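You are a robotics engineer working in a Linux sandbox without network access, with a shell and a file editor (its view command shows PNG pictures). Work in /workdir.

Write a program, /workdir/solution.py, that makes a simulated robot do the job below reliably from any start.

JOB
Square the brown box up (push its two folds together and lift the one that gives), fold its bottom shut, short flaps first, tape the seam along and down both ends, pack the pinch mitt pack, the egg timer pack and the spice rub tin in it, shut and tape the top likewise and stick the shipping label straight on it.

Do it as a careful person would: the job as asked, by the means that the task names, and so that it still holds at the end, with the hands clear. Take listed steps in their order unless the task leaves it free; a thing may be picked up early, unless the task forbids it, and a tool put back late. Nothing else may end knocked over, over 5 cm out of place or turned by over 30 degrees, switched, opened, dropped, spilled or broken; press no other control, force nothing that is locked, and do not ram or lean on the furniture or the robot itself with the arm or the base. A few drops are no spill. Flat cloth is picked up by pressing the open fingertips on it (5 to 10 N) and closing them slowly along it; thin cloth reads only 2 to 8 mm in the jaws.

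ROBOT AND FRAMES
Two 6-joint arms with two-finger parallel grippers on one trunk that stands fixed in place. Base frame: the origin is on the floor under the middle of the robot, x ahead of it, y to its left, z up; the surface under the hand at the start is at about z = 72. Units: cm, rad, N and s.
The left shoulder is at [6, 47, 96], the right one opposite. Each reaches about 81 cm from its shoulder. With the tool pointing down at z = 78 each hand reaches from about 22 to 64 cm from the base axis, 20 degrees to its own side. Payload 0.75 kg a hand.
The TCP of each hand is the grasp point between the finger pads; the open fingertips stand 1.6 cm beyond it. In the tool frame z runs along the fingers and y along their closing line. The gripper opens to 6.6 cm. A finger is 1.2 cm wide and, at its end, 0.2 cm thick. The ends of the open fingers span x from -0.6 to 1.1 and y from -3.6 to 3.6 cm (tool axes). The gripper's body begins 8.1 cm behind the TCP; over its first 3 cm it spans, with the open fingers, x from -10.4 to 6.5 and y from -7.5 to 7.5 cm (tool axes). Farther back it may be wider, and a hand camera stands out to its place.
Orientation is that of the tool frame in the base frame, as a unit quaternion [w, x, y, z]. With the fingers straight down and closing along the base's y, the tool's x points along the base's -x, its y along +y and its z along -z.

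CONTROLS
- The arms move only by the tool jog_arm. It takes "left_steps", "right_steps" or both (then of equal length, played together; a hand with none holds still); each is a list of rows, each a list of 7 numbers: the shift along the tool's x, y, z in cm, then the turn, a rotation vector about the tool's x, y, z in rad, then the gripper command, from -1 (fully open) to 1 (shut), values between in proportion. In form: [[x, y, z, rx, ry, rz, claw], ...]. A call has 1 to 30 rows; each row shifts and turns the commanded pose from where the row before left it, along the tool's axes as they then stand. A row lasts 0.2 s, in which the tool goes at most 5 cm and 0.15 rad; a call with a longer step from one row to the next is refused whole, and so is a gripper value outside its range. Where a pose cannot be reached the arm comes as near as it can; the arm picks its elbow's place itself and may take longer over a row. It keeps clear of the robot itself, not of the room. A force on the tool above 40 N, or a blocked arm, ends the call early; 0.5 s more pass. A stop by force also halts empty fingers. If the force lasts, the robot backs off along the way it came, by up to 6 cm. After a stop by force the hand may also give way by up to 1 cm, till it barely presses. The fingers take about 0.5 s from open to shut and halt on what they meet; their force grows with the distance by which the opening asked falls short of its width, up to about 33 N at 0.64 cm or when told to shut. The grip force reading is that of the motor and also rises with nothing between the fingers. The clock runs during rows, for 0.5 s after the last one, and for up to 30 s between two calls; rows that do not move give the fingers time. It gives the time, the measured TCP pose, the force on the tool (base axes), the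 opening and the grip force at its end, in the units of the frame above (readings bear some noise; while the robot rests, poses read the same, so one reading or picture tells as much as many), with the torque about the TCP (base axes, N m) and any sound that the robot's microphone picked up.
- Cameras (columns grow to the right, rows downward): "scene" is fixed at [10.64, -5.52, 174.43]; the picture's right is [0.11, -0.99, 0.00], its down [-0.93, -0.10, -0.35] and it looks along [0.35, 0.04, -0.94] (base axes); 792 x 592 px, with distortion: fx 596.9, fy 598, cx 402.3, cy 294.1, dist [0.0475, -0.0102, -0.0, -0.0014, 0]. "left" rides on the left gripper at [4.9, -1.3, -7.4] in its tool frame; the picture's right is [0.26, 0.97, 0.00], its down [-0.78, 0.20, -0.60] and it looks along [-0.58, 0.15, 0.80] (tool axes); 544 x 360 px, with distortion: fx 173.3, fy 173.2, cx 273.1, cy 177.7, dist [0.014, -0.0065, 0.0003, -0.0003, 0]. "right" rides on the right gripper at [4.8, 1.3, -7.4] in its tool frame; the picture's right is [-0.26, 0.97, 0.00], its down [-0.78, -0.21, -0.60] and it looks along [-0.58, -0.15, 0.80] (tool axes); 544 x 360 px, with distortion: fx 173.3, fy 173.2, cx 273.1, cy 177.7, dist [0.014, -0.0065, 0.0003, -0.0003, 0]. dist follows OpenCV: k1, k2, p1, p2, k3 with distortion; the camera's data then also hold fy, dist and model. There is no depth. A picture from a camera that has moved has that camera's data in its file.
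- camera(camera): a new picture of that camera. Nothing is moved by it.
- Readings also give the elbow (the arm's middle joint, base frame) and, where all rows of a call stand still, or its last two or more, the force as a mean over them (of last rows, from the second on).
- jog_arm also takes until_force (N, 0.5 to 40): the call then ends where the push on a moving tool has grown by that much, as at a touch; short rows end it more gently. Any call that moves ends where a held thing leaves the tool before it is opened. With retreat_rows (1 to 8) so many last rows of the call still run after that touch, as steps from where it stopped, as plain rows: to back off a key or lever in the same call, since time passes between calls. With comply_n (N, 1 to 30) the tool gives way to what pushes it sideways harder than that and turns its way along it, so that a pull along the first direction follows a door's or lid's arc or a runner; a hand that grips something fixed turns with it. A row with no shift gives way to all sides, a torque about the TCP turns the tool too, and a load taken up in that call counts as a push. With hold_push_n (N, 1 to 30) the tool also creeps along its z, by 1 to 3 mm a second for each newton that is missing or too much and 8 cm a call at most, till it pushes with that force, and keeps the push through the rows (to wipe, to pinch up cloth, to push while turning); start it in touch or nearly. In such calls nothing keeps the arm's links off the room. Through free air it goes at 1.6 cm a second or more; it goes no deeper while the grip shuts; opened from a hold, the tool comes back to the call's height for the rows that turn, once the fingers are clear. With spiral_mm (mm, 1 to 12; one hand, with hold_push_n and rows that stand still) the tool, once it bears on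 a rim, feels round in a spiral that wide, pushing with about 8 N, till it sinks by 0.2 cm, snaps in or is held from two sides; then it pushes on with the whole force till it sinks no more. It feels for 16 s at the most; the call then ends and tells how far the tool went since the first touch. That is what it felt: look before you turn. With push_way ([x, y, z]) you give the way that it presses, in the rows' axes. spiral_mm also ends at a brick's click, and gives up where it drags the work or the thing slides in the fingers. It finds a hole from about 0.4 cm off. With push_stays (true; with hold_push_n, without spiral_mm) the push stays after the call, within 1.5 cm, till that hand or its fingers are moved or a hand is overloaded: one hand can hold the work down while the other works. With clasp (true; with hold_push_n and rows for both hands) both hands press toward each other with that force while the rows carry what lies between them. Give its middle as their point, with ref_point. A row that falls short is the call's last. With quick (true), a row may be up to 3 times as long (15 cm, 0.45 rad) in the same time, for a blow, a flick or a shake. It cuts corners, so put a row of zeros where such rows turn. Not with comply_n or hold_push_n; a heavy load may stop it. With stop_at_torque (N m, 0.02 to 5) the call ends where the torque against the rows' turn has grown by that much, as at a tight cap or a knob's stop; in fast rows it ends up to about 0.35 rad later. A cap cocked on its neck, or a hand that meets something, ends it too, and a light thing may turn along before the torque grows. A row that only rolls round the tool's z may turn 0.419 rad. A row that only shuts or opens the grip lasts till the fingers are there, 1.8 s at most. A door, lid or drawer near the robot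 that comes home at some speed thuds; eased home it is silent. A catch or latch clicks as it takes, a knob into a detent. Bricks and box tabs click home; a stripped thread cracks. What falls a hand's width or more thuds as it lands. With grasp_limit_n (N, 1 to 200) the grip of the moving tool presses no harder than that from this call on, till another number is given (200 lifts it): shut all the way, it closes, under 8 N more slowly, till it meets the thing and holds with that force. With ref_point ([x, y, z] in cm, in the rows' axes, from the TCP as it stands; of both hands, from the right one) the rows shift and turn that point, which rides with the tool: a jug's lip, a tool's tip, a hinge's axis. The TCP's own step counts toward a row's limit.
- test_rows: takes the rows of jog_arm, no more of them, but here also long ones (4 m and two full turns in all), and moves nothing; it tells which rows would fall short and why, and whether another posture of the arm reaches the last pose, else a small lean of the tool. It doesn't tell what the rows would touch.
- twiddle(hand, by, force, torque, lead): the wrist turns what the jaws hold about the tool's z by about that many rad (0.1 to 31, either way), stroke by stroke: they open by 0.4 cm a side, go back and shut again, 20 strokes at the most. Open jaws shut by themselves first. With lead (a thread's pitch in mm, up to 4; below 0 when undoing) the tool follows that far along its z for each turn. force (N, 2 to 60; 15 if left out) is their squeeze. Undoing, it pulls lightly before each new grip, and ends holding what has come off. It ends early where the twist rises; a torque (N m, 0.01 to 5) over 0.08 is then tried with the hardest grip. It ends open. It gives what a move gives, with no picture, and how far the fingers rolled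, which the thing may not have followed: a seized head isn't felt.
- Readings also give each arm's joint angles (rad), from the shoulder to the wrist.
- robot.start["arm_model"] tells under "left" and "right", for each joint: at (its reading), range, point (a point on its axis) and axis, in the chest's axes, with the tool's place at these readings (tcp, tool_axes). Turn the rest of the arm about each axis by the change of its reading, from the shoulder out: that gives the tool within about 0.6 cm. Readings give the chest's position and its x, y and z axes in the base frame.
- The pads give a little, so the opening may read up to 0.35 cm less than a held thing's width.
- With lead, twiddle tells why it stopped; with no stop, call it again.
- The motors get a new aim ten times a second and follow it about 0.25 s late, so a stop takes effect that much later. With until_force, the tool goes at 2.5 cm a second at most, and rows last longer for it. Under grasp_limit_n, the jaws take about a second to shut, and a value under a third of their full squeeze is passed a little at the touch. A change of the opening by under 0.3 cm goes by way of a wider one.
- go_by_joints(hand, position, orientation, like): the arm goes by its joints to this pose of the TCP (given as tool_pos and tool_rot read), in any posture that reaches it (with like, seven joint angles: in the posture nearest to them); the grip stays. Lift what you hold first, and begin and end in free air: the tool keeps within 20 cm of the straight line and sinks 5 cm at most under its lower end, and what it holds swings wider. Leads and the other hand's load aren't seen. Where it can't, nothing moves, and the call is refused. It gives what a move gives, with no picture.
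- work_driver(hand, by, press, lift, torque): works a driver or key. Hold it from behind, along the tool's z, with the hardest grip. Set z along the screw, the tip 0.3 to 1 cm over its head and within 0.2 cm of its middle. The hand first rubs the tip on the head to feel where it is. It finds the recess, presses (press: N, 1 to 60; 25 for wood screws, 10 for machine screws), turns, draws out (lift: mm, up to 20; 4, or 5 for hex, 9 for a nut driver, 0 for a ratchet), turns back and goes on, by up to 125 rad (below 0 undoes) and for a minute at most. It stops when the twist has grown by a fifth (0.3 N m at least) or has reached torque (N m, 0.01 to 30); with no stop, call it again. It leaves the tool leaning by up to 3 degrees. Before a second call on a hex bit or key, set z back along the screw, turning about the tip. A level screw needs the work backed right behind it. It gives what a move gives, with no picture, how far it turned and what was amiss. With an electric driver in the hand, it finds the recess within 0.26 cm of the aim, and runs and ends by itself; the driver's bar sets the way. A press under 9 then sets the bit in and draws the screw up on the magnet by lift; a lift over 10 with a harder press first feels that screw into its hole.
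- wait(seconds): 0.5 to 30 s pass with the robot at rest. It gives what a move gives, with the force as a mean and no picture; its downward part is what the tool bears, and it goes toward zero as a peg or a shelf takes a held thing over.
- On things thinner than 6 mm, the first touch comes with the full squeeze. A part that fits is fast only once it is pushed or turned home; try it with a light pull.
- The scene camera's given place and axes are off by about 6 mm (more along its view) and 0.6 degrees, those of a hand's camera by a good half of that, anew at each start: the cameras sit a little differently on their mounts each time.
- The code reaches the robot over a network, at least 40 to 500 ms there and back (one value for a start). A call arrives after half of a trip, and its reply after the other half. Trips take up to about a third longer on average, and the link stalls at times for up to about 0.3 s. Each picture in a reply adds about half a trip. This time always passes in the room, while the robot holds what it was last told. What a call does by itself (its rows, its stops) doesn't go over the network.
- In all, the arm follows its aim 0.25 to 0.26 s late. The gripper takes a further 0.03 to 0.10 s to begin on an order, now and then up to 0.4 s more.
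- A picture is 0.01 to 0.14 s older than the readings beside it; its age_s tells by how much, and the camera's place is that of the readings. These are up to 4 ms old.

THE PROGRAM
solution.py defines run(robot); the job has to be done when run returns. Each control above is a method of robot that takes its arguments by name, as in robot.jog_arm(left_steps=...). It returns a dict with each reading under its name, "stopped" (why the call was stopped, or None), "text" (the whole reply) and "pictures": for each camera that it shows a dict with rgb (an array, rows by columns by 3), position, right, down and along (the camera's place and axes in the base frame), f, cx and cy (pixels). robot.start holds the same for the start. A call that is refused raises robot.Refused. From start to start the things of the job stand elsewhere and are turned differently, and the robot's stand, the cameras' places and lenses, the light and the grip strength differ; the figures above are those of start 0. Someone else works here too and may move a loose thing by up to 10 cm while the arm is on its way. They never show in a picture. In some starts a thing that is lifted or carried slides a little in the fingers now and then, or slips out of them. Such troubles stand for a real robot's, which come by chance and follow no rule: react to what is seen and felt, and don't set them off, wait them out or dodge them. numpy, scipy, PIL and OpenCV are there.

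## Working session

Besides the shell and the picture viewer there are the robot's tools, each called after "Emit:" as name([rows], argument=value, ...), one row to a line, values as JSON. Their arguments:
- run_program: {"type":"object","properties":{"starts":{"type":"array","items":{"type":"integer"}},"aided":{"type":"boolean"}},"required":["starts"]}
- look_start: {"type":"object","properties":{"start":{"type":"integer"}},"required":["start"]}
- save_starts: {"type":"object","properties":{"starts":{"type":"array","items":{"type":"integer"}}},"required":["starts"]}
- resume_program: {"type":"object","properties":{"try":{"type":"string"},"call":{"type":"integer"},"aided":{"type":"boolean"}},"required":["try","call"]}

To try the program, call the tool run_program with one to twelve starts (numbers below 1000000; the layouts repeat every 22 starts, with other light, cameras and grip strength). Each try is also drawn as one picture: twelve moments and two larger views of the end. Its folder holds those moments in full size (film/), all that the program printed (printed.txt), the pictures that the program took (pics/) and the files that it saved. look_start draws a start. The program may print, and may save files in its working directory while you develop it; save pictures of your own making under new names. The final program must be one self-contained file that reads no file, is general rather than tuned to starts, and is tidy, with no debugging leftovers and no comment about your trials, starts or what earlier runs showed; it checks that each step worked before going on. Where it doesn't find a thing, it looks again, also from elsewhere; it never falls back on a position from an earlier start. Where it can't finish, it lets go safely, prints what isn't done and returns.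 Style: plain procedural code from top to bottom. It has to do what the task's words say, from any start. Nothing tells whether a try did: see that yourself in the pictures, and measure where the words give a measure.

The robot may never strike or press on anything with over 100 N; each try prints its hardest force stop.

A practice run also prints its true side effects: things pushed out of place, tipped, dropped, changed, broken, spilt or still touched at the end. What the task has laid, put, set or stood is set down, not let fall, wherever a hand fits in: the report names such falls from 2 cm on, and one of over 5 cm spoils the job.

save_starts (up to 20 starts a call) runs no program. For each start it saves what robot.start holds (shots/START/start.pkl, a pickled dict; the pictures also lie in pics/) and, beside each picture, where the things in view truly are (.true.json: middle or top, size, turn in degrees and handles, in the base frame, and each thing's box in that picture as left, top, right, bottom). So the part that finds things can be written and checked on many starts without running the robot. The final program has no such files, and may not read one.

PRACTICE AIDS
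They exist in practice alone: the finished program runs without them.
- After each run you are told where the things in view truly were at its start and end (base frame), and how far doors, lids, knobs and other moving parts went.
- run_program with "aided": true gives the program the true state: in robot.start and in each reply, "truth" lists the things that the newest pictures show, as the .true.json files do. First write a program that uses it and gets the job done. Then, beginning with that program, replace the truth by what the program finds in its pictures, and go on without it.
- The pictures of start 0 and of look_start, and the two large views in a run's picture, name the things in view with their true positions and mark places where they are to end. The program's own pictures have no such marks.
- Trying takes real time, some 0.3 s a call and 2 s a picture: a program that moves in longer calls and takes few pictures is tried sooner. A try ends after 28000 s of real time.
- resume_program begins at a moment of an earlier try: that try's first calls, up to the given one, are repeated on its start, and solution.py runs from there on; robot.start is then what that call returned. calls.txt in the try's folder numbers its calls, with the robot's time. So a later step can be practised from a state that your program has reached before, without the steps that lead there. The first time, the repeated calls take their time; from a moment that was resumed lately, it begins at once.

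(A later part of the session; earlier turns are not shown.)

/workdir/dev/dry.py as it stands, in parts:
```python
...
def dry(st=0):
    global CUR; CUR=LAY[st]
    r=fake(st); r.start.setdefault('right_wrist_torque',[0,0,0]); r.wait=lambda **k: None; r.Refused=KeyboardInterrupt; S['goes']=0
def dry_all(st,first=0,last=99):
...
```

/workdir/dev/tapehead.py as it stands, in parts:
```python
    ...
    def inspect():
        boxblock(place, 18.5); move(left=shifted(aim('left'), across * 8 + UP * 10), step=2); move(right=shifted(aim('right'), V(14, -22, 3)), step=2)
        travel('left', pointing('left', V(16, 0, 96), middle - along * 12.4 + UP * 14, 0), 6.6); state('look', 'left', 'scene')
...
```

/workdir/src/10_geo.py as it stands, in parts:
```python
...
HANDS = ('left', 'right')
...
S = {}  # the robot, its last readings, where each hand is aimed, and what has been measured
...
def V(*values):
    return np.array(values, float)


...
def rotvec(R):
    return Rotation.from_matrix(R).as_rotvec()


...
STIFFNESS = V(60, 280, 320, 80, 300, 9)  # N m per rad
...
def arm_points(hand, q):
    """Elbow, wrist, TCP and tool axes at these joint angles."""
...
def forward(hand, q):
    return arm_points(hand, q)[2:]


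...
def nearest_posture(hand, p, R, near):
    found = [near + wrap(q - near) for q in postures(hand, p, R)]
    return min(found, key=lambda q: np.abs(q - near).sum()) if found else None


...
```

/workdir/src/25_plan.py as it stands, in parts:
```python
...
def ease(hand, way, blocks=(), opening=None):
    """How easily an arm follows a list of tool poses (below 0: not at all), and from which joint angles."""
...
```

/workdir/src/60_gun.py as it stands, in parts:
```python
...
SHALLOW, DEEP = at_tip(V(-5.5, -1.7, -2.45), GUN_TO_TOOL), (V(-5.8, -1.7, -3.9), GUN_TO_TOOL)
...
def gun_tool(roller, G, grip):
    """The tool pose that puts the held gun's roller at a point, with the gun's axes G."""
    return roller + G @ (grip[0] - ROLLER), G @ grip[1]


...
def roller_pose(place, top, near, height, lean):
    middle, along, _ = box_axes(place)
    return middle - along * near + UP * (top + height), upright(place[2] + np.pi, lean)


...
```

```bash
cd /workdir && cat src/37_boxsee.py src/45_survey.py | grep -v '^$'; sed -n '/^def look/,$p' src/35_things.py | grep -v '^$'; grep -n "^def " src/30_see.py src/35_things.py
```

```text
# ---------------------------------------------------------------- finding the opened box
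# Its numbers: its place, its skew, and how far the two short and the two long flaps of its open end are folded.
LONG, WIDE, HIGH, FLAP = 12.4, 8.4, 5.05, 8.2  # half the outer length, width and wall height; a flap's length
WALLS = prism(V((12, -8.4, 0), (12.4, -8, 0), (12.4, 8, 0), (12, 8.4, 0), (-12, 8.4, 0), (-12.4, 8, 0), (-12.4, -8, 0),
                (-12, -8.4, 0)), -HIGH, HIGH, 0.9)
SHORT_FLAP, LONG_FLAP = (prism(rectangle(0, 0.4, -half, half), 0, 8.1, 0.9) for half in (7.7, 11.7))
HINGES = ((SHORT_FLAP, np.pi, 12, 4.68), (SHORT_FLAP, 0, 12, 4.68), (LONG_FLAP, np.pi / 2, 8, HIGH), (LONG_FLAP, -np.pi / 2, 8, HIGH))
# How the box is turned, how high its middle is, and how far the flaps of its other end are folded.
STANCES = {'on its side': (turn((1, 0, 0), 90), WIDE, 0), 'upside down': (np.eye(3), HIGH + 8.1, 0),
           'on its end': (turn((0, 1, 0), -90), LONG, 90), 'upright': (np.eye(3), HIGH + 0.4, 90)}
def box_axes(place):
    """The box's middle on the table, its long axis and its cross axis."""
    along = rz(place[2])[:, 0]
    return V(place[0], place[1], TABLE), along, np.cross(UP, along)
def box_parts(numbers, stance):
    """The walls and the flaps as placed solids."""
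    turned, height, shut = STANCES[stance]
    skew = V((1, np.sin(numbers[3]), 0), (0, np.cos(numbers[3]), 0), (0, 0, 1))
    R, at = rz(numbers[2]) @ turned @ skew, V(numbers[0], numbers[1], TABLE + height)
    if stance == 'on its side':
        at += R[:, 1] * 8 - UP * 8
    parts = [(WALLS, R, at)]
    for end, angles in ((R, numbers[4:8]), (R * V(1, 1, -1), np.radians([shut] * 4))):
        for (flap, heading, out, up), angle in zip(HINGES, angles):
            parts.append((flap, end @ rz(heading) @ ry(-angle), at + end @ rz(heading) @ V(out, 0, up)))
    return parts
def box_shape(stance):
    return lambda numbers: outline(box_parts(numbers, stance))
def box_numbers(place, short=0, long=0, skew=0):
    return np.r_[place[:3], np.radians([skew, short, short, long, long])]
def note_box(numbers, stance):
    S['box'], S['stance'] = numbers, stance
    R, at = standing(numbers)
    points = (outline(box_parts(numbers, stance))[0] - at) @ R
    S['room']['box'] = [block(at + R @ (points.min(0) + points.max(0)) / 2, np.ptp(points, axis=0), R)]
def fit_box(cams, numbers, stance, most=24):
    shape = box_shape(stance)
    numbers = search(cams, shape, CARD, numbers, 12, turns(most, 4), 1.2)
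    numbers, match = refined(cams, shape, CARD, numbers, (1, 1, 0.1, 0.06, 0.1, 0.1, 0.1, 0.1))
    return match * (0.5 + 0.5 * contrast(cams, shape(numbers), CARD, 1)), numbers, stance
def find_box(*guesses):
    """Looks at the box with all cameras and notes it. Tells which of the guesses (numbers, stance) is right."""
    note_box(*guesses[0])
    for distance, heading, most in ((27, 105, 24), (33, 130, 48)):
        middle = S['room']['box'][0][0]
        cams = [watch(hand, middle, distance, -heading * SIDE[hand]) for hand in HANDS] + [look('scene')]
        fits = [fit_box(cams, *guess, most) for guess in guesses]
        best = int(np.argmax([fit[0] for fit in fits]))
        told('box', fits[best][1], *[fit[0] for fit in fits])
        if fits[best][0] > 0.5:
            note_box(*fits[best][1:])
            S['pictures'] = cams
            return best
    raise Trouble('the box is not to be seen as it should stand')
def check_unmoved(shape, numbers):
    """With the hands about to touch the box, makes sure that it is still where it was seen."""
    cams = [look(name) for name in (*HANDS, 'scene')]
    now = search(cams, shape, CARD, numbers, 11, turns(24, 6), 1.2)
    before, after = (contrast(cams, shape(one), CARD, 1) for one in (numbers, now))
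    note('     unmoved', round(before, 2), round(after, 2), (now - numbers)[:3])
    if before < 0.3 or np.linalg.norm((now - numbers)[:3] * V(1, 1, 12)) > 1.6 and after > before + 0.2:
        raise Trouble('the box has been moved')
VIEWS = {'right': (((-4, -6, 24), 0.3), ((0, -22, 18), 0.0), ((-2, -18, 18), 1.6), ((-13, -6, 20), 1.7),
                   ((-2, 6, 22), 0.2), ((-4, -2, 22), -1.4)),
         'left': (((-6, 18, 24), 0.3), ((2, 26, 17), 0.0), ((0, 24, 18), 1.6), ((-12, 20, 20), 1.5),
                  ((-10, 14, 18), -1.4), ((2, 28, 26), -1.2))}
def measure_arms():
    """Finds the flat box and looks at it from several postures of each arm, which tells the arms' errors."""
    for hand in HANDS:
        park(hand)
    scene, usual = look('scene'), V(38, -15, -np.pi / 2)
    place = find_flat([scene], usual, (18, 24), 45)
    if place is None:
        place = look_for('flat box', 'right', find_flat, usual, 20, 45, distance=32)
    views = [camera_against_flat(scene, place)]
    for hand in HANDS:
        for offset, roll in VIEWS[hand]:
            middle = V(place[0], place[1], TABLE) + 8 * rz(place[2])[:, 0]
            p = middle + offset
            p[0] = np.clip(p[0], 28, 44)
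            for _ in range(8):
                q = pointing(hand, p, middle, roll)
                if q is not None and q[2] > 0.6:
                    break
                p = p + 3 * unit((shoulder(hand) - p) * V(0.3, 1, 0))
            travel(hand, q)
            views.append(camera_against_flat(look(hand), place))
            if views[-1]:
                place = calibrate([view for view in views if view], place)
        park(hand)
        if sum(bool(view) and view['name'] == hand for view in views) < 3:
            raise Trouble('the %s camera does not show the flat box well enough' % hand)
    note('   views', ''.join(view['name'][0] if view else '-' for view in views))
    told('flat', place)
    note_flat(place)
def find_everything():
    """Finds the things to pack, the tape gun and the label, and the tray and the leaflet that are to be kept clear of."""
    cams = [watch('right', V(64, -16, 82), 26, -150), look('scene')]
    leaflet = find_leaflet(cams, V(64, -18, -np.pi / 2), (18, 26))
    if leaflet is not None:
        R = leaflet_axes(leaflet)
        S['room']['leaflet'] = [block(standing(leaflet)[1] + R @ V(0, 15, -3), (42, 30, 6), R)]
    note_gun(look_for('tape gun', 'right', find_gun, V(42, -53, 0), 18, distance=26))
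    S['gun place'] = S['gun']
    park('right')
    near = V(41, 20, 0, TABLE + 0.4)
    cams = [watch('left', standing(near, 2)[1], 27)]
    for name in SIZES:
        place = find_thing(cams, near, 24, name)
        note_thing(name, look_for(name, 'left', find_thing, near, 24, name) if place is None else place)
    near = np.mean([S[name][:3] for name in SIZES], 0)
    tray = find_tray([watch('left', standing(near)[1], 30), look('scene')], near, 3)
    S['tray'] = look_for('tray', 'left', find_tray, near, 5, distance=30) if tray is None else tray
    S['room']['tray'] = [block(standing(S['tray'], 0.4)[1], TRAY, rz(S['tray'][2]))]
    note_label(look_for('label', 'left', find_label, V(63, 15, 0), 18))
    feet = [middle + R @ (half * (x, y, 0)) for name in ('box', 'tray', 'feeder', 'gun')
            for middle, R, half in S['room'][name] for x in (-1, 1) for y in (-1, 1)]
    S['known table'] = cv2.convexHull(np.float32(feet)[:, :2].copy())
    park('left')
def look_for(what, hand, find, near, span, *more, distance=22):
    """Finds a thing with a hand's camera; if it is not where expected, with the scene camera's help or from elsewhere."""
    for shift in (0, 0, 12, -12):
        target = V(near[0], near[1] + shift, TABLE + 3)
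        place = find([watch(hand, target, distance + abs(shift) / 2)], near, np.add(span, abs(shift)), *more)
        if place is not None:
            return place
        hint = find([look('scene')], near, np.add(span, 15), *more)
        near, distance = near if hint is None else hint, distance + 2
    raise Trouble('the %s is not to be seen' % what)
def hover_over(what, hand, approach, find, place, *more):
    """Brings a hand close to a thing, and follows the thing if its camera then shows it elsewhere. Returns its place.
    approach(place) gives the joint angles and the opening to go to.
    """
    for _ in range(4):
        travel(hand, *approach(place))
        settle(hand)
        seen = find([look(hand)], place, 12, *more)
        if seen is not None and np.hypot(*(seen - place)[:2]) < 1.5 and abs(seen[2] - place[2]) < 0.15:
            return seen
        place = look_for(what, hand, find, place if seen is None else seen, 12, *more)
    raise Trouble('the %s is not where the hand expects it' % what)
def note_thing(name, place):
    S[name] = place
    S['room'][name] = [block((place[0], place[1], place[3] + SIZES[name][2] / 2), SIZES[name], rz(place[2]))]
def note_gun(place):
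    S['gun'] = place
    G, middle = standing(place, GUN_HEIGHT)
    S['room']['gun'] = [block(middle + G @ ROLL, (11, 4.6, 5.8), G @ rz(angle)) for angle in np.radians((0, 45, 90, 135))]
    S['room']['gun'] += [block(middle + G @ V(-8.5, -1.7, -0.7), (13.6, 2.4, 4.4), G), block(middle + G @ V(11, -3, 0), (9, 6.6, 5.8), G)]
def note_label(place):
    S['label'] = place
    R, at = standing(place, 3.75)
    S['room']['feeder'] = [block(at + R[:, 0] * 3, (10.8, 11.8, 7.5), R)]
    S['room']['label'] = [block(at + UP * 3.8, (11.4, 7.6, 0.2), R)]
src/30_see.py:7:def project(cam, points):
src/30_see.py:18:def rays(cam, pixels):
src/30_see.py:24:def on_plane(cam, pixels, point, normal=UP):
src/30_see.py:29:def sample(image, pixels):
src/30_see.py:36:def nudged(cam, by):
src/30_see.py:43:def hand_error(hand, q, error):
src/30_see.py:49:def arm_balls(hand):
src/30_see.py:59:def prepared(name, picture):
src/30_see.py:83:def look(name):
src/30_see.py:87:def watch(hand, target, distance=24, heading=None, rises=(65, 50, 80, 35)):
src/30_see.py:103:def coloured(hues, pale, dark=0.08):
src/30_see.py:111:def bright(cam):
src/30_see.py:115:def dim(cam):
src/30_see.py:123:def edge_points(edges, spacing=0.6):
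src/30_see.py:133:def rectangle(x0, x1, y0, y1):
src/30_see.py:137:def circle(middle, radius):
src/30_see.py:141:def prism(ring, low, high, spacing=0.6):
src/30_see.py:152:def cuboid(size, spacing=0.6):
src/30_see.py:156:def sideways(cam, points, tangents, outward):
src/30_see.py:162:def pierced(part, origin, ways, farthest):
src/30_see.py:172:def outline(parts, screens=()):
src/30_see.py:190:def rim(solid, R, at):
src/30_see.py:197:def joined(*shapes):
src/30_see.py:201:def drawn(edges, R, at):
src/30_see.py:207:def ring_edges(ring):
src/30_see.py:211:def search(cams, shape, tone, start, span, turns, step=1.0, enough=1.0):
src/30_see.py:236:def contrast(cams, shape, tone, step=0.6):
src/30_see.py:248:def find_edges(cam, points, tangents, outward, reach, inside, free):
src/30_see.py:264:def fit_edges(cams, shape, start, spread, inside, reaches, slack=(0.25, 0.006)):
src/35_things.py:26:def standing(place, height=0.0):
src/35_things.py:31:def thing_shape(name, creases=True):
src/35_things.py:40:def tray_shape(place):
src/35_things.py:44:def label_shape(place):
src/35_things.py:48:def feeder_shape(place):
src/35_things.py:55:def leaflet_axes(place):
src/35_things.py:59:def leaflet_shape(place):
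src/35_things.py:63:def gun_shape(place):
src/35_things.py:68:def turns(most, step):
src/35_things.py:73:def refined(cams, shape, tone, start, spread=(1, 1, 0.1), around=0.0):
src/35_things.py:81:def find_thing(cams, near, span, name):
src/35_things.py:90:def find_tray(cams, near, span):
src/35_things.py:96:def find_label(cams, near, span):
src/35_things.py:103:def find_gun(cams, near, span):
src/35_things.py:109:def find_leaflet(cams, near, span):
src/35_things.py:116:def look_for(what, hand, find, near, span, *more, distance=22):
src/35_things.py:128:def hover_over(what, hand, approach, find, place, *more):
src/35_things.py:143:def note_thing(name, place):
src/35_things.py:148:def note_gun(place):
src/35_things.py:155:def note_label(place):
```

```bash
cd /workdir && sed -n 49,101p src/30_see.py; cat > dev/t70.py <<'E'
exec(open('/workdir/dev/dry.py').read())
dry(3)
def jac(hand,q):
    p,R=forward(hand,q); J=[]
    for e in np.eye(6):
        p2,R2=forward(hand,q+1e-4*e); J.append(np.r_[(p2-p)/100,rotvec(R2@R.T)]/1e-4)
    return np.array(J).T
def fric(hand,q):
    def energy(q):
        elbow, wrist, p = arm_points(hand, q)[:3]
        return (0.43 * elbow[2] + 0.24 * wrist[2] + 0.26 * p[2]) / 30
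    sag = V(*[energy(q) - energy(q + 1e-3 * e) for e in np.eye(6)]) / 1e-3
    return np.radians(V(0.1, 0.14 + 0.62 * abs(sag[1]), 0.38, 0.15, 0.16, 0.12))*STIFFNESS
def reading(hand,q,v):
    J=jac(hand,q); dq=np.linalg.solve(J,np.r_[v,0,0,0]); return np.linalg.solve(J.T,fric(hand,q)*np.sign(dq))[:3]
if __name__=='__main__':
  for x,y in ((39.5,-14),(40.5,-14),(41,-13),(38.5,-14),(39.5,-17)):
   for top in (18.3,10.6):
    out=[]
    for lean in (5,10,15,20):
        r,G=roller_pose(V(x,y,0.05),top,-14.5,-4.8,lean); q=ease('right',[gun_tool(r,G,DEEP)])[1]
        out.append('%d: q2 %.2f F %.0f'%(lean,q[2],np.linalg.norm(reading('right',q,V(-1,0,0)))) if q is not None else '-')
    print(x,y,top,out)
E
python3 dev/t70.py
```

```text
def arm_balls(hand):
    """Middles and radii of balls that cover an arm."""
    elbow, wrist, p, R = arm_points(hand, joints(hand))
    links = ((shoulder(hand), elbow, 4.5), (elbow, wrist, 3.8), (wrist, p - R[:, 2] * 12, 3.8),
             (p + R @ V(0, -6, -9.5), p + R @ V(0, 6, -9.5), 3.2), (p + R @ V(5, 0, -9), p + R @ V(-8, 0, -12.5), 3.6))
    balls = [(a + (b - a) * t, radius) for a, b, radius in links for t in np.linspace(0, 1, 9)]
    return balls + [(p + R @ V(0.3, side * (gap(hand) / 2 + t), 1 - 8 * t), 0.9 + 2 * t)
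                    for side in (-1, 1) for t in np.linspace(0, 1, 8)]


def prepared(name, picture):
    """A picture with its colour planes, what the arms leave free of it, and its corrected camera."""
    cam = {key: picture[key] for key in ('rgb', 'position', 'right', 'down', 'along', 'f', 'fy', 'cx', 'cy', 'dist')}
    cam['soft'] = cv2.GaussianBlur(picture['rgb'].astype(np.float32), (0, 0), 0.7)
    cam['hsv'] = cv2.cvtColor(cam['soft'] / 255, cv2.COLOR_RGB2HSV)
    free = np.ones(cam['rgb'].shape[:2], np.uint8)
    for middle, radius in [ball for hand in HANDS if hand != name for ball in arm_balls(hand)]:
        depth = (middle - cam['position']) @ cam['along']
        if depth > radius:
            cv2.circle(free, project(cam, middle).astype(int).tolist(), int(cam['f'] * radius / depth), 0, -1)
    if name == 'scene':
        cam['pivot'], correction = cam['position'], S['error']['scene']
    else:
        p, R = read_pose(name)
        for side in (-1, 1):
            for part in FINGER_PARTS:
                corners = (V(*part) + V(0, gap(name) / 2, 0)) * V(1, side, 1) @ R.T + p
                cv2.fillConvexPoly(free, cv2.convexHull(project(cam, corners).astype(np.int32)), 0)
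        cam.update(pivot=p, joints=joints(name))
        correction = hand_error(name, cam['joints'], S['error'][name])
    cam['free'] = cv2.erode(free, np.ones((7, 7), np.uint8), borderValue=0).astype(np.float32)
    return dict(nudged(cam, correction), name=name, given=cam, pivot=cam['pivot'] + correction[:3])


def look(name):
    return prepared(name, S['robot'].camera(camera=name)['pictures'][name])


def watch(hand, target, distance=24, heading=None, rises=(65, 50, 80, 35)):
    """Takes a hand to where its camera sees a point well, if it can from this heading (degrees), and takes a picture."""
    if heading is None:
        heading = np.degrees(np.arctan2(*(shoulder(hand) - target)[1::-1]))

    def way(style):
        swing, rise, side = style
        back = rz(np.radians(heading + swing))[:, 0]
        z = leaning(-back, 90 - rise)
        return [(target - z * distance, frame(z, side * np.cross(UP, back)) @ ry(0.27))]

    styles = list(itertools.product((0, 25, -25, 50, -50, 90, -90, 180), rises, (1, -1)))
    travel(hand, best_option(hand, way, styles, (), 6.6)[2], 6.6)
    return look(hand)

39.5 -14 18.3 ['5: q2 1.12 F 34', '10: q2 1.23 F 30', '15: q2 1.34 F 27', '20: q2 1.44 F 25']
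39.5 -14 10.6 ['5: q2 1.18 F 32', '10: q2 1.29 F 29', '15: q2 1.39 F 27', '20: q2 1.49 F 25']
40.5 -14 18.3 ['5: q2 1.05 F 37', '10: q2 1.17 F 32', '15: q2 1.28 F 29', '20: q2 1.39 F 26']
40.5 -14 10.6 ['5: q2 1.11 F 35', '10: q2 1.23 F 31', '15: q2 1.34 F 28', '20: q2 1.44 F 26']
41 -13 18.3 ['5: q2 0.98 F 40', '10: q2 1.11 F 34', '15: q2 1.23 F 30', '20: q2 1.34 F 28']
41 -13 10.6 ['5: q2 1.05 F 37', '10: q2 1.17 F 32', '15: q2 1.29 F 29', '20: q2 1.39 F 27']
38.5 -14 18.3 ['5: q2 1.18 F 32', '10: q2 1.29 F 29', '15: q2 1.39 F 26', '20: q2 1.49 F 24']
38.5 -14 10.6 ['5: q2 1.24 F 30', '10: q2 1.35 F 28', '15: q2 1.45 F 26', '20: q2 1.54 F 24']
39.5 -17 18.3 ['5: q2 1.18 F 32', '10: q2 1.29 F 28', '15: q2 1.40 F 26', '20: q2 1.49 F 24']
39.5 -17 10.6 ['5: q2 1.24 F 30', '10: q2 1.35 F 28', '15: q2 1.45 F 26', '20: q2 1.54 F 24']
```

```bash
cd /workdir && cat > dev/t71.py <<'E'
__name__='x'
exec(open('/workdir/dev/t70.py').read())
import inspect
W={}
def rec(h,path):
    last=S['aim'][h]
    for q in path[:]:
        dq=q-last; last=q
        if q[2]>1.4: continue
        f=np.linalg.norm(np.linalg.solve(jac(h,q).T,fric(h,q)*np.clip(dq/0.003,-1,1)*V(1,1,1,0,0,0))[:3])
        fr=[x for x in inspect.stack()[2:] if x.function not in ('move','travel','run_joints','play','draw')][0] if f>33 else None
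        if fr: k=(h[0],fr.function); W[k]=max(W.get(k,(0,0)),(round(f),round(q[2],2)))
def play(paths,rest=1,**o):
    for h,p in paths.items(): rec(h,p); S['aim'][h]=nearest_posture(h,*forward(h,p[-1]),p[-1])
def run_joints(h,path): rec(h,path); S['aim'][h]=path[-1]
for st in map(int,sys.argv[1:]):
    W.clear(); dry_all(st); print('   ',{k:(v[0],float(v[1])) for k,v in W.items()})
E
python3 dev/t71.py 3 9 20 2>&1 | cut -c1-900
```

```text
3 7s 2:B0.7>1.0(42,-10,-78) | 3:P1.0(38,-10,-88) | 5:P1.0(39.5,-14,3) | 9:P1.2(38,-22,0) | 10:R0.6 | 11:R0.5 | 12:R0.6 | 13:P1.0(38,-15,-88) | 14:P0.9(40.5,-14,3)
    {('r', 'watch'): (67, 0.62), ('l', 'watch'): (47, 0.84), ('r', 'tip_up'): (37, 1.0), ('l', 'fold'): (44, 0.9), ('l', 'deepen_grip'): (51, 0.7), ('r', 'draw_tape'): (47, 0.84), ('l', 'draw_tape'): (261, 0.31), ('r', 'press_on_wall'): (39, 1.01), ('l', 'quarter_turn'): (52, 0.73), ('l', 'hover_over'): (72, 0.61), ('l', 'set_thing'): (40, 0.97), ('l', 'park'): (37, 1.02), ('r', 'hover_over'): (40, 0.94), ('r', 'set_thing'): (45, 0.85)}
9 6s 2:B0.7>1.0(38,-17,-90) | 3:P1.0(38,-15,-88) | 5:P1.0(39.5,-14,3) | 8:l0.3 | 9:P1.2(38,-27,0) | 10:R0.7 | 11:R0.5 | 12:R0.6 | 13:P1.0(38,-15,-88) | 14:P0.9(40.5,-14,3)
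    {('r', 'watch'): (67, 0.62), ('l', 'watch'): (56, 0.75), ('l', 'drag_flat'): (34, 1.15), ('l', 'square_up'): (39, 0.99), ('l', 'fold'): (51, 0.8), ('l', 'deepen_grip'): (51, 0.7), ('r', 'draw_tape'): (47, 0.84), ('l', 'draw_tape'): (261, 0.31), ('r', 'press_on_wall'): (39, 1.01), ('l', 'quarter_turn'): (48, 0.78), ('l', 'set_thing'): (49, 0.83), ('l', 'park'): (43, 0.91), ('r', 'set_thing'): (38, 0.97)}
20 11s 2:B-0.8>0.6(34,-21,-90) l0.3 B-3.1>0.7(34,-21,-90) l0.5 | 3:P0.7(35,-20,-82) | 5:P1.0(39.5,-17,3) | 6:r0.5 | 8:l0.2 | 9:P1.2(38,-32,0) | 10:R0.5 | 11:R0.3 | 13:P0.6(35,-20,-82) | 14:P0.8(40.5,-17,3) | 15:r0.5
    {('l', 'park'): (93, 0.51), ('l', 'measure_arms'): (59, 0.73), ('r', 'watch'): (67, 0.62), ('l', 'watch'): (68, 0.61), ('l', 'drag_flat'): (41, 1.0), ('l', 'square_up'): (43, 0.93), ('l', 'fold'): (82, 0.57), ('l', 'deepen_grip'): (35, 1.04), ('r', 'draw_tape'): (41, 0.92), ('l', 'draw_tape'): (111, 0.48), ('r', 'press_on_wall'): (35, 1.09), ('l', 'quarter_turn'): (102, 0.48), ('l', 'set_thing'): (52, 0.79), ('r', 'set_thing'): (37, 1.01), ('r', 'hover_over'): (41, 0.94)}
```

```bash
cd /workdir && cat > dev/t72.py <<'E'
__name__='x'
exec(open('/workdir/dev/t70.py').read())
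rows=[]
for f in glob.glob('runs/08[12]_start*/0*.pkl'):
    rd=pickle.load(open(f,'rb'))[2]
    for h in HANDS:
        q=np.delete(rd[h+'_joint angles'],2); F=np.linalg.norm(rd[h+'_ft_force'])
        pred=max(np.linalg.norm(np.linalg.solve(jac(h,q).T,fric(h,q)*V(a,1,b,0,0,0))[:3]) for a in (1,-1) for b in (1,-1))
        rows.append((q[2],F,pred))
r=np.unique(np.round(rows,2),axis=0)
for a in np.arange(0.4,2.0,0.15):
    m=(r[:,0]>=a)&(r[:,0]<a+0.15)
    if m.any(): print('%.2f n%d  F max %.0f p90 %.0f med %.0f | pred %.0f'%(a,m.sum(),r[m,1].max(),np.percentile(r[m,1],90),np.median(r[m,1]),np.median(r[m,2])))
E
python3 dev/t72.py; grep -h "stopped in row" runs/0[78]*/log.txt | grep -c "passed its limit"
```

```text
0.40 n1  F max 9 p90 9 med 9 | pred 104
0.55 n16  F max 28 p90 27 med 25 | pred 64
0.70 n27  F max 31 p90 23 med 15 | pred 49
0.85 n48  F max 22 p90 21 med 11 | pred 41
1.00 n140  F max 25 p90 18 med 9 | pred 33
1.15 n87  F max 21 p90 19 med 9 | pred 30
1.30 n81  F max 33 p90 19 med 11 | pred 26
1.45 n93  F max 36 p90 17 med 11 | pred 23
1.60 n101  F max 39 p90 17 med 11 | pred 21
1.75 n118  F max 25 p90 15 med 11 | pred 18
1.90 n439  F max 33 p90 10 med 6 | pred 14
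12
```

```bash
cd /workdir && cat src/55_box.py | grep -v '^$'
```

```text
# ---------------------------------------------------------------- turning the box and creasing its flaps
RIMS = {'upside down': 18.3, 'upright': 10.5}  # how high the hinges of the upper flaps are
CROSSWISE = V(0, 0, -np.pi / 2)
def footprint(place, near=LONG, far=LONG, half=WIDE):
    """Points round the foot of the box, and a little way up its walls."""
    R, at = standing(place)
    ring = edge_points(ring_edges(rectangle(-near, far, -half, half)), 2)[0]
    ring = np.vstack([ring, rectangle(-near, far, -half, half)]) @ R.T + at
    return np.vstack([ring + UP * z for z in (0.4, 6)])
def best_place(wanted, xs, ys, headings, ease_at, margin=2.0):
    """The place nearest to a wanted one where the box stands free and the arms work with ease, or else the best."""
    places = [V(x, y, np.radians(heading)) for x in xs for y in ys for heading in headings]
    around, best = room(['table', 'box']), (0, None)
    for place in sorted(places, key=lambda place: np.linalg.norm((place - wanted) * V(1, 1, 25))):
        free = clearance(footprint(place), around) / margin
        if free > best[0] + 0.03:
            best = max(best, (min(free, ease_at(place)), place), key=lambda entry: entry[0])
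        if best[0] > 0.8:
            break
    if best[1] is None:
        raise Trouble('there is no room for the box')
    note('   place', round(best[0], 2), best[1][:2], np.degrees(best[1][2]).round())
    return best[1]
def wall_grasp(hand, style, point, heading, swing, out):
    """An open hand with one fingertip so far out from a point and the other, which keeps the wall square, a little more."""
    lean, offset, side = style
    along = rz(heading)[:, 0]
    outward = along * SIDE[hand]
    radial = UP * cosd(swing + offset) + np.cross(UP, along) * sind(swing + offset)
    spread = np.cross(radial, along)
    R = turn(np.cross(spread, outward), 3) @ frame(-outward * cosd(lean) - radial * sind(lean), side * SIDE[hand] * spread)
    return at_tip(point + outward * out, R, -3.4 * side * SIDE[hand])
def quarter_turn(place, goal, start, end, near, low=0.0):
    """Clasps the box by its long walls, lets it swing near end up as it rises, and sets it down at goal.
    start and end tell how far it reaches below its middle before and after; the fingertips are so much
    nearer and lower than the middle, so that it hangs straight under them.
    """
    def stop(angle, lift, out):
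        at = place + (goal - place) * angle / 90 + CROSSWISE
        middle, _, across = box_axes(at)
        height = (start - low) * cosd(angle) + (end + near) * sind(angle)
        point = middle - across * np.interp(angle, (0, 90), (near, low)) + UP * (height + lift)
        return point, at[2], angle - 45, WIDE + 0.4 + out
    top = np.hypot(start - low, end + near) - end - near + 1.5
    stops = [stop(0, 0, 2), stop(0, 0, -1.3)] + [stop(angle, 1.5, -1.3) for angle in range(10, 61, 10)]
    stops += [stop(75, top + 0.3, -1.3), stop(90, top, -1.3), stop(90, -0.2, -1.3), stop(90, -0.2, 2.5)]
    styles = [(lean, offset, side) for lean in (40, 48, 32, 24) for offset in (0, -12, 12) for side in (1, -1)]
    ways = {}
    for hand in HANDS:
        def way(style):
            return [wall_grasp(hand, style, *stop) for stop in stops]
        style, q = choose(hand, way, styles, ['box'], 6.6)
        travel(hand, q, 6.6)
        ways[hand] = way(style)
    check_unmoved(box_shape(S['stance']), S['box'])
    settle(*HANDS)
    for i, j, step in ((1, 2, 0.6), (2, 5, 1), (5, 8, 1), (8, 10, 1), (10, 11, 0.6), (11, 12, 0.6)):
        move(**both(lambda hand: ways[hand][i:j]), step=step, twist=0.1)
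        th('turn %d' % j)
def tip_up(place, goal):
    """Pinches the upper near flap of the lying box, tips the box up over its far edge, and stands it at goal."""
    ends = [np.r_[(box_axes(at)[0] + box_axes(at)[2] * far)[:2], at[2]] for at, far in ((place, HIGH + FLAP), (goal, -WIDE))]
    def pinch(style, angle, share=1, lift=0):
        pitch, swing, side = style
        R, edge = standing(ends[0] + (ends[1] - ends[0]) * share, lift)
        point = edge + R @ turn((1, 0, 0), -angle) @ V(0, 2 - 2 * (HIGH + FLAP), 2 * WIDE - 0.2)
        return at_tip(point, R @ turn((1, 0, 0), -max(angle, pitch)) @ frame(V(-sind(swing), cosd(swing), 0), UP * side))
    def way(style):
        stops = ((0, 0, 0), (8, 0, 0), (16, 0, 0), (24, 0.05, 1), (32, 0.25, 2.5), (42, 0.55, 2.5), (52, 0.85, 2.5), (60, 1, 2),
                 (64,), (72,), (81,), (90,))
        tools = [pinch(style, *stop) for stop in stops]
        return [shifted(tools[0], -tools[0][1][:, 2] * 5), *tools, shifted(tools[-1], -tools[-1][1][:, 2] * 6)]
    styles = [(pitch, swing, side) for pitch in (15, 22, 30) for swing in (30, 15, 38, 0) for side in (1, -1)]
    style, q = choose('right', way, styles, ['box'], 4.0)
    tools = way(style)
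    park('left')
    travel('right', q, 4.0)
    check_unmoved(box_shape(S['stance']), S['box'])
    settle('right')
    move(right=tools[1], step=1)
    set_grip('right', 1.7)
    move(right=tools[2:4], step=1)
    set_grip('right', 0)
    th('pinched')
    check_grip('right', 'flap', 0.1, 1.5)
    move(right=tools[4:9], step=1.2, twist=0.08)
    th('tip 60')
    move(right=tools[9:-1], step=0.8, twist=0.08)
    th('tip 90')
    set_grip('right', 4.0)
    move(right=tools[-1], step=1.5)
def turn_box(goal, stance, action):
    """Turns the box a quarter over into a stance, unless an earlier go has done so."""
    before, after = (S['box'], S['stance']), (box_numbers(goal), stance)
    if S['goes'] and find_box(before, after):
        return
    action(S['box'][:3], goal)
    if find_box(after, before):
        raise Trouble('the box did not turn over')
def stand_upside_down():
    turn_box(short_flap_place(RIMS['upside down']), 'upside down', tip_up)
def stand_on_end():
    turn_box(V(40, max(S['box'][1], -16.5), 0), 'on its end', lambda *places: quarter_turn(*places, HIGH + FLAP + 0.1, LONG, 8, 1.35))
def stand_upright():
    turn_box(V(37, max(S['box'][1], -17), 0), 'upright', lambda *places: quarter_turn(*places, LONG, HIGH + 0.4, 3.5))
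def slide_box(goal):
    """Pinches a long flap with the right hand and slides the box to a place, keeping it off what stands around."""
    start, rim, around = S['box'][:3], RIMS[S['stance']], room(['table', 'box'])
    def route(aside):
        stops = [start, start + aside, goal + aside, goal]
        return [a + (b - a) * k / 8 for a, b in zip(stops, stops[1:]) for k in range(1, 9) if (b - a).any()]
    def free(aside):
        return min(2, *[clearance(footprint(at), around) for at in route(aside)[2:-2]]) - 0.05 * np.linalg.norm(aside)
    places = route(max((V(x, y, 0) for x in (0, 2) for y in (0, -1.5, -3, -4.5, -6, 2)), key=free))
    def pinch(at, side, height=0.0):
        middle, _, across = box_axes(at)
        return middle - across * 8.2 + UP * (rim + FLAP - 1.6 + height), frame(-UP, side * across)
    def way(side):
        return [pinch(start, side, 5), pinch(start, side)] + [pinch(at, side) for at in places] + [pinch(goal, side, 5)]
    side, q = choose('right', way, (1, -1), ['box'], 5.0)
    travel('right', q, 5.0)
    check_unmoved(box_shape(S['stance']), S['box'])
    settle('right')
    move(right=way(side)[1], step=1.2)
    set_grip('right', 0)
    check_grip('right', 'flap', 0.1, 1.5)
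    move(right=way(side)[2:-1], step=1.0, twist=0.08)
    show('slid', ['right'])
    set_grip('right', 4.0)
    move(right=way(side)[-1], step=1.5)
def bring_box(goal, within=1.2, degrees=3):
    """Slides the box, as often as it takes, to a place."""
    for _ in range(3):
        off = S['box'][:3] - goal
        if np.hypot(*off[:2]) < within and abs(off[2]) < np.radians(degrees):
            return
        slide_box(goal)
        find_box((np.r_[goal, S['box'][3:]], S['stance']), (S['box'], S['stance']))
def flap_push(place, rim, short, hand, side, angle, off=0.0):
    """The tool pose with the fingertips on a flap that is folded by this angle, or so far off it."""
    middle, along, across = box_axes(place)
    outward = (along if short else -across) * SIDE[hand]
    flap, face = UP * cosd(angle) - outward * sind(angle), outward * cosd(angle) + UP * sind(angle)
    radius = 4.2 if short else np.interp(angle, (0, 12, 45, 90), (7.2, 6.5, 5.5, 5.8))
    R = frame(leaning(-outward, np.interp(angle, (0, 150), (50, 15)) if short else 45), np.cross(outward, UP) * side)
    hinge = middle + (outward * 12 + UP * (rim - 0.6) if short else outward * 8 + UP * (rim - 0.2))
    return at_tip(hinge + flap * radius + face * (0.75 + off), R)
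FOLDS = {True: (0, 15, 30, 45, 60, 90, 120, 155), False: (0, 6, 12, 18, 24, 30, 37, 45, 55, 65, 77, 91)}
def fold_plan(place, rim, short, hand):
    """The arguments of choose for one hand's part in folding the short or the long flaps."""
    def way(side):
        pushes = [flap_push(place, rim, short, hand, side, *stop) for stop in [(0, 3), (0, 2)] + [(a,) for a in FOLDS[short]]]
        return [shifted(pushes[0], UP * 4)] + pushes[1:]
    return hand, way, (1, -1), ['box'], 2.0 if short else 3.0
def fold_ease(place, rim, short):
    return min(best_option(*fold_plan(place, rim, short, hand))[0] for hand in HANDS)
def short_flap_place(rim):
    wanted = V(38, np.clip(S['box'][1], -15, -10), np.radians(-88))
    return best_place(wanted, (35, 36.5, 38), range(-21, -7), (-88, -82, -76, -70), lambda place: fold_ease(place, rim, True))
def fold(short):
    """Folds the short or the long pair of flaps, one with each hand, and holds them till the creases have set.
    The short flaps are bent well past shut, so that they stay down; the long ones come back to half shut.
    On these the fingertips slide toward the hinges as they push, which presses the box on the table.
    """
    place, rim, angles, sides = S['box'][:3], RIMS[S['stance']], FOLDS[short], {}
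    def pushing(hand, *stop):
        return flap_push(place, rim, short, hand, sides[hand], *stop)
    for hand in HANDS:
        plan = fold_plan(place, rim, short, hand)
        sides[hand], q = choose(*plan)
        travel(hand, q, plan[-1])
    check_unmoved(box_shape(S['stance']), S['box'])
    move(**both(lambda hand: pushing(hand, 0, 2)), step=1.5)
    settle(*HANDS)
    for last, angle in zip(angles[:1] + angles, angles):
        move(**both(lambda hand: [pushing(hand, a) for a in np.linspace(last, angle, 4)[1:]]), step=0.6)
        bear_up(*HANDS, reach=0 if short else np.interp(angle, (37, 55, 75), (3.3, 1.0, 0)))
    th('folded')
    relax(*HANDS)
    S['robot'].wait(seconds=30)
    back = (135, 115, 95, 75) if short else (75, 55, 40)
    move(**both(lambda hand: [pushing(hand, a) for a in back] + [pushing(hand, back[-1], 11 if short else 5)]), step=1.5)
def fold_short_flaps():
    rim = RIMS[S['stance']]
    if S['goes']:
        find_box((S['box'], S['stance']))
    if fold_ease(S['box'], rim, True) < 0.25 or abs(S['box'][0] - 37) > 4.5:
        bring_box(short_flap_place(rim), 1.5, 5)
    fold(True)
    if find_box(*[(np.r_[S['box'][:4], np.radians([*short, 0, 0])], S['stance']) for short in ((90, 90), (0, 90), (90, 0))]):
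        raise Trouble('a short flap still stands')
def fold_long_flaps():
    if S['goes']:
        find_box((S['box'], S['stance']))
    if S['box'][6:].max() < np.radians(15):
        bring_box(taping_place(RIMS[S['stance']]))
    fold(False)
    find_box(*[(np.r_[S['box'][:4], np.radians([90, 90, *long])], S['stance']) for long in ((50, 50), (10, 50), (50, 10), (10, 10))])
    if S['box'][6:].min() < np.radians(35):
        raise Trouble('a long flap does not stay half shut')
```

```bash
cd /workdir && for s in 3 6 9 10 13 20; do echo "---- $s"; dev/L 082 $s 2 5 150 | grep -E "^===|TROUBLE|saw .* box|^# " | sed -E 's/^=== ([0-9]+) .* (go [0-9]) call [0-9]+/= \1 \2/; s/ cpu.*//' | awk '{printf "%s\n",$0}' | grep -E "^=|TROUBLE" | tr '\n' ';' | cut -c1-700; echo; done; dev/L 082 3 7 17 170 | grep -E "^===|TROUBLE|stretch|missing|press |label|saw .* box" | cut -c1-130
```

```text
---- 3
= 2 go 0 t86;TROUBLE 104 the box did not open [('open_box', 1478), ('square_up', 1424)];= 2 go 1 t237;= 3 go 0 t492;= 4 go 0 t547;TROUBLE 278 a short flap still stands [('fold_short_flaps', 1726)];= 4 go 1 t651;= 5 go 0 t744;

---- 6
= 2 go 0 t97;= 3 go 0 t217;= 4 go 0 t278;= 5 go 0 t366;

---- 9
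= 2 go 0 t77;= 3 go 0 t195;= 4 go 0 t243;= 5 go 0 t322;

---- 10
= 2 go 0 t83;= 3 go 0 t218;= 4 go 0 t272;= 5 go 0 t355;

---- 13
= 2 go 0 t88;= 3 go 0 t222;= 4 go 0 t273;= 5 go 0 t354;

---- 20
= 2 go 0 t86;= 3 go 0 t327;= 4 go 0 t382;= 5 go 0 t465;

=== 7 turn the box on its end go 0 call 429 t1046 cpu 37
 saw [456] box [40.58 -14.01 -0.08] [-2 0 0 1 -2] ERR [0.23 0.24 0.27] [0.59 0.19] lw:88
=== 8 stand the box upright go 0 call 456 t1095 cpu 39
 saw [484] box [37.47 -13.8 -2.47] [-2 3 1 3 1] ERR [0.17 0.2 0.35] [0.79 0.29] lw:88
=== 9 make room for packing go 0 call 484 t1149 cpu 41
 saw [498] box [38.03 -20.75 -0.77] [-2 2 1 1 0] ERR [0.13 0.15 -0.3 ] [0.81 0.8 ] lw:88
=== 10 pack the spice rub tin go 0 call 498 t1177 cpu 42
=== 11 pack the egg timer pack go 0 call 530 t1248 cpu 44
=== 12 pack the pinch mitt pack go 0 call 565 t1323 cpu 44
=== 13 fold the short top flaps go 0 call 599 t1398 cpu 45
 saw [614] box [37.72 -14.84 -86.76] [-2 5 5 -1 4] ERR [0.07 0.11 -0.3 ] [0.74 0.3 ] lw:88
 saw [639] box [38.47 -14.62 -87.37] [-3 87 84 -1 -1] ERR [0.27 0.23 -0.19] [0.77 0.65 0.72] lw:88
=== 14 fold the long top flaps go 0 call 639 t1511 cpu 49
 saw [654] box [41.33 -14.21 1.1 ] [-2 84 79 -0 -1] ERR [0.23 0.29 0.16] [0.79 0.2 ] lw:88
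 saw [681] box [41.27 -14.21 0.87] [-2 88 85 47 51] ERR [0.17 0.24 -0.31] [0.78 0.62 0.62 0.41] lw:88
=== 15 tape the top go 0 call 681 t1624 cpu 53
 press left 0.07 [-3 9 19]
 missing 1.0
 missing 0.8
 stretch far end 3
 press left 0.07 [-6 7 23]
 stretch seam 8
 missing -0.9
 stretch near end 3
 saw [758] box [41.35 -14.1 1.08] [-2 85 84 90 84] ERR [0.25 0.35 -0.09] [0.74 0.57] lw:88
=== 16 peel the label off go 0 call 758 t1826 cpu 56
 saw [761] label [66.03 18.57 6.54] ERR [-0.57 0.17 -0.46] [0.99 0.41] 
 saw [765] label [65.17 19.4 9.26] ERR [-1.43 1 2.26] [0.96 0.48] 
=== 17 stick the label on go 0 call 771 t1857 cpu 56
 press right 0.13 [-3 -4 18]
 press right 0.16 [-1 -3 20]
 press right 0.14 [-5 -5 19]
 press right 0.17 [-1 -3 19]
 saw [797] label [41.43 -18 1.08] ERR [-1.07 0.6 -0.92] [] 
```

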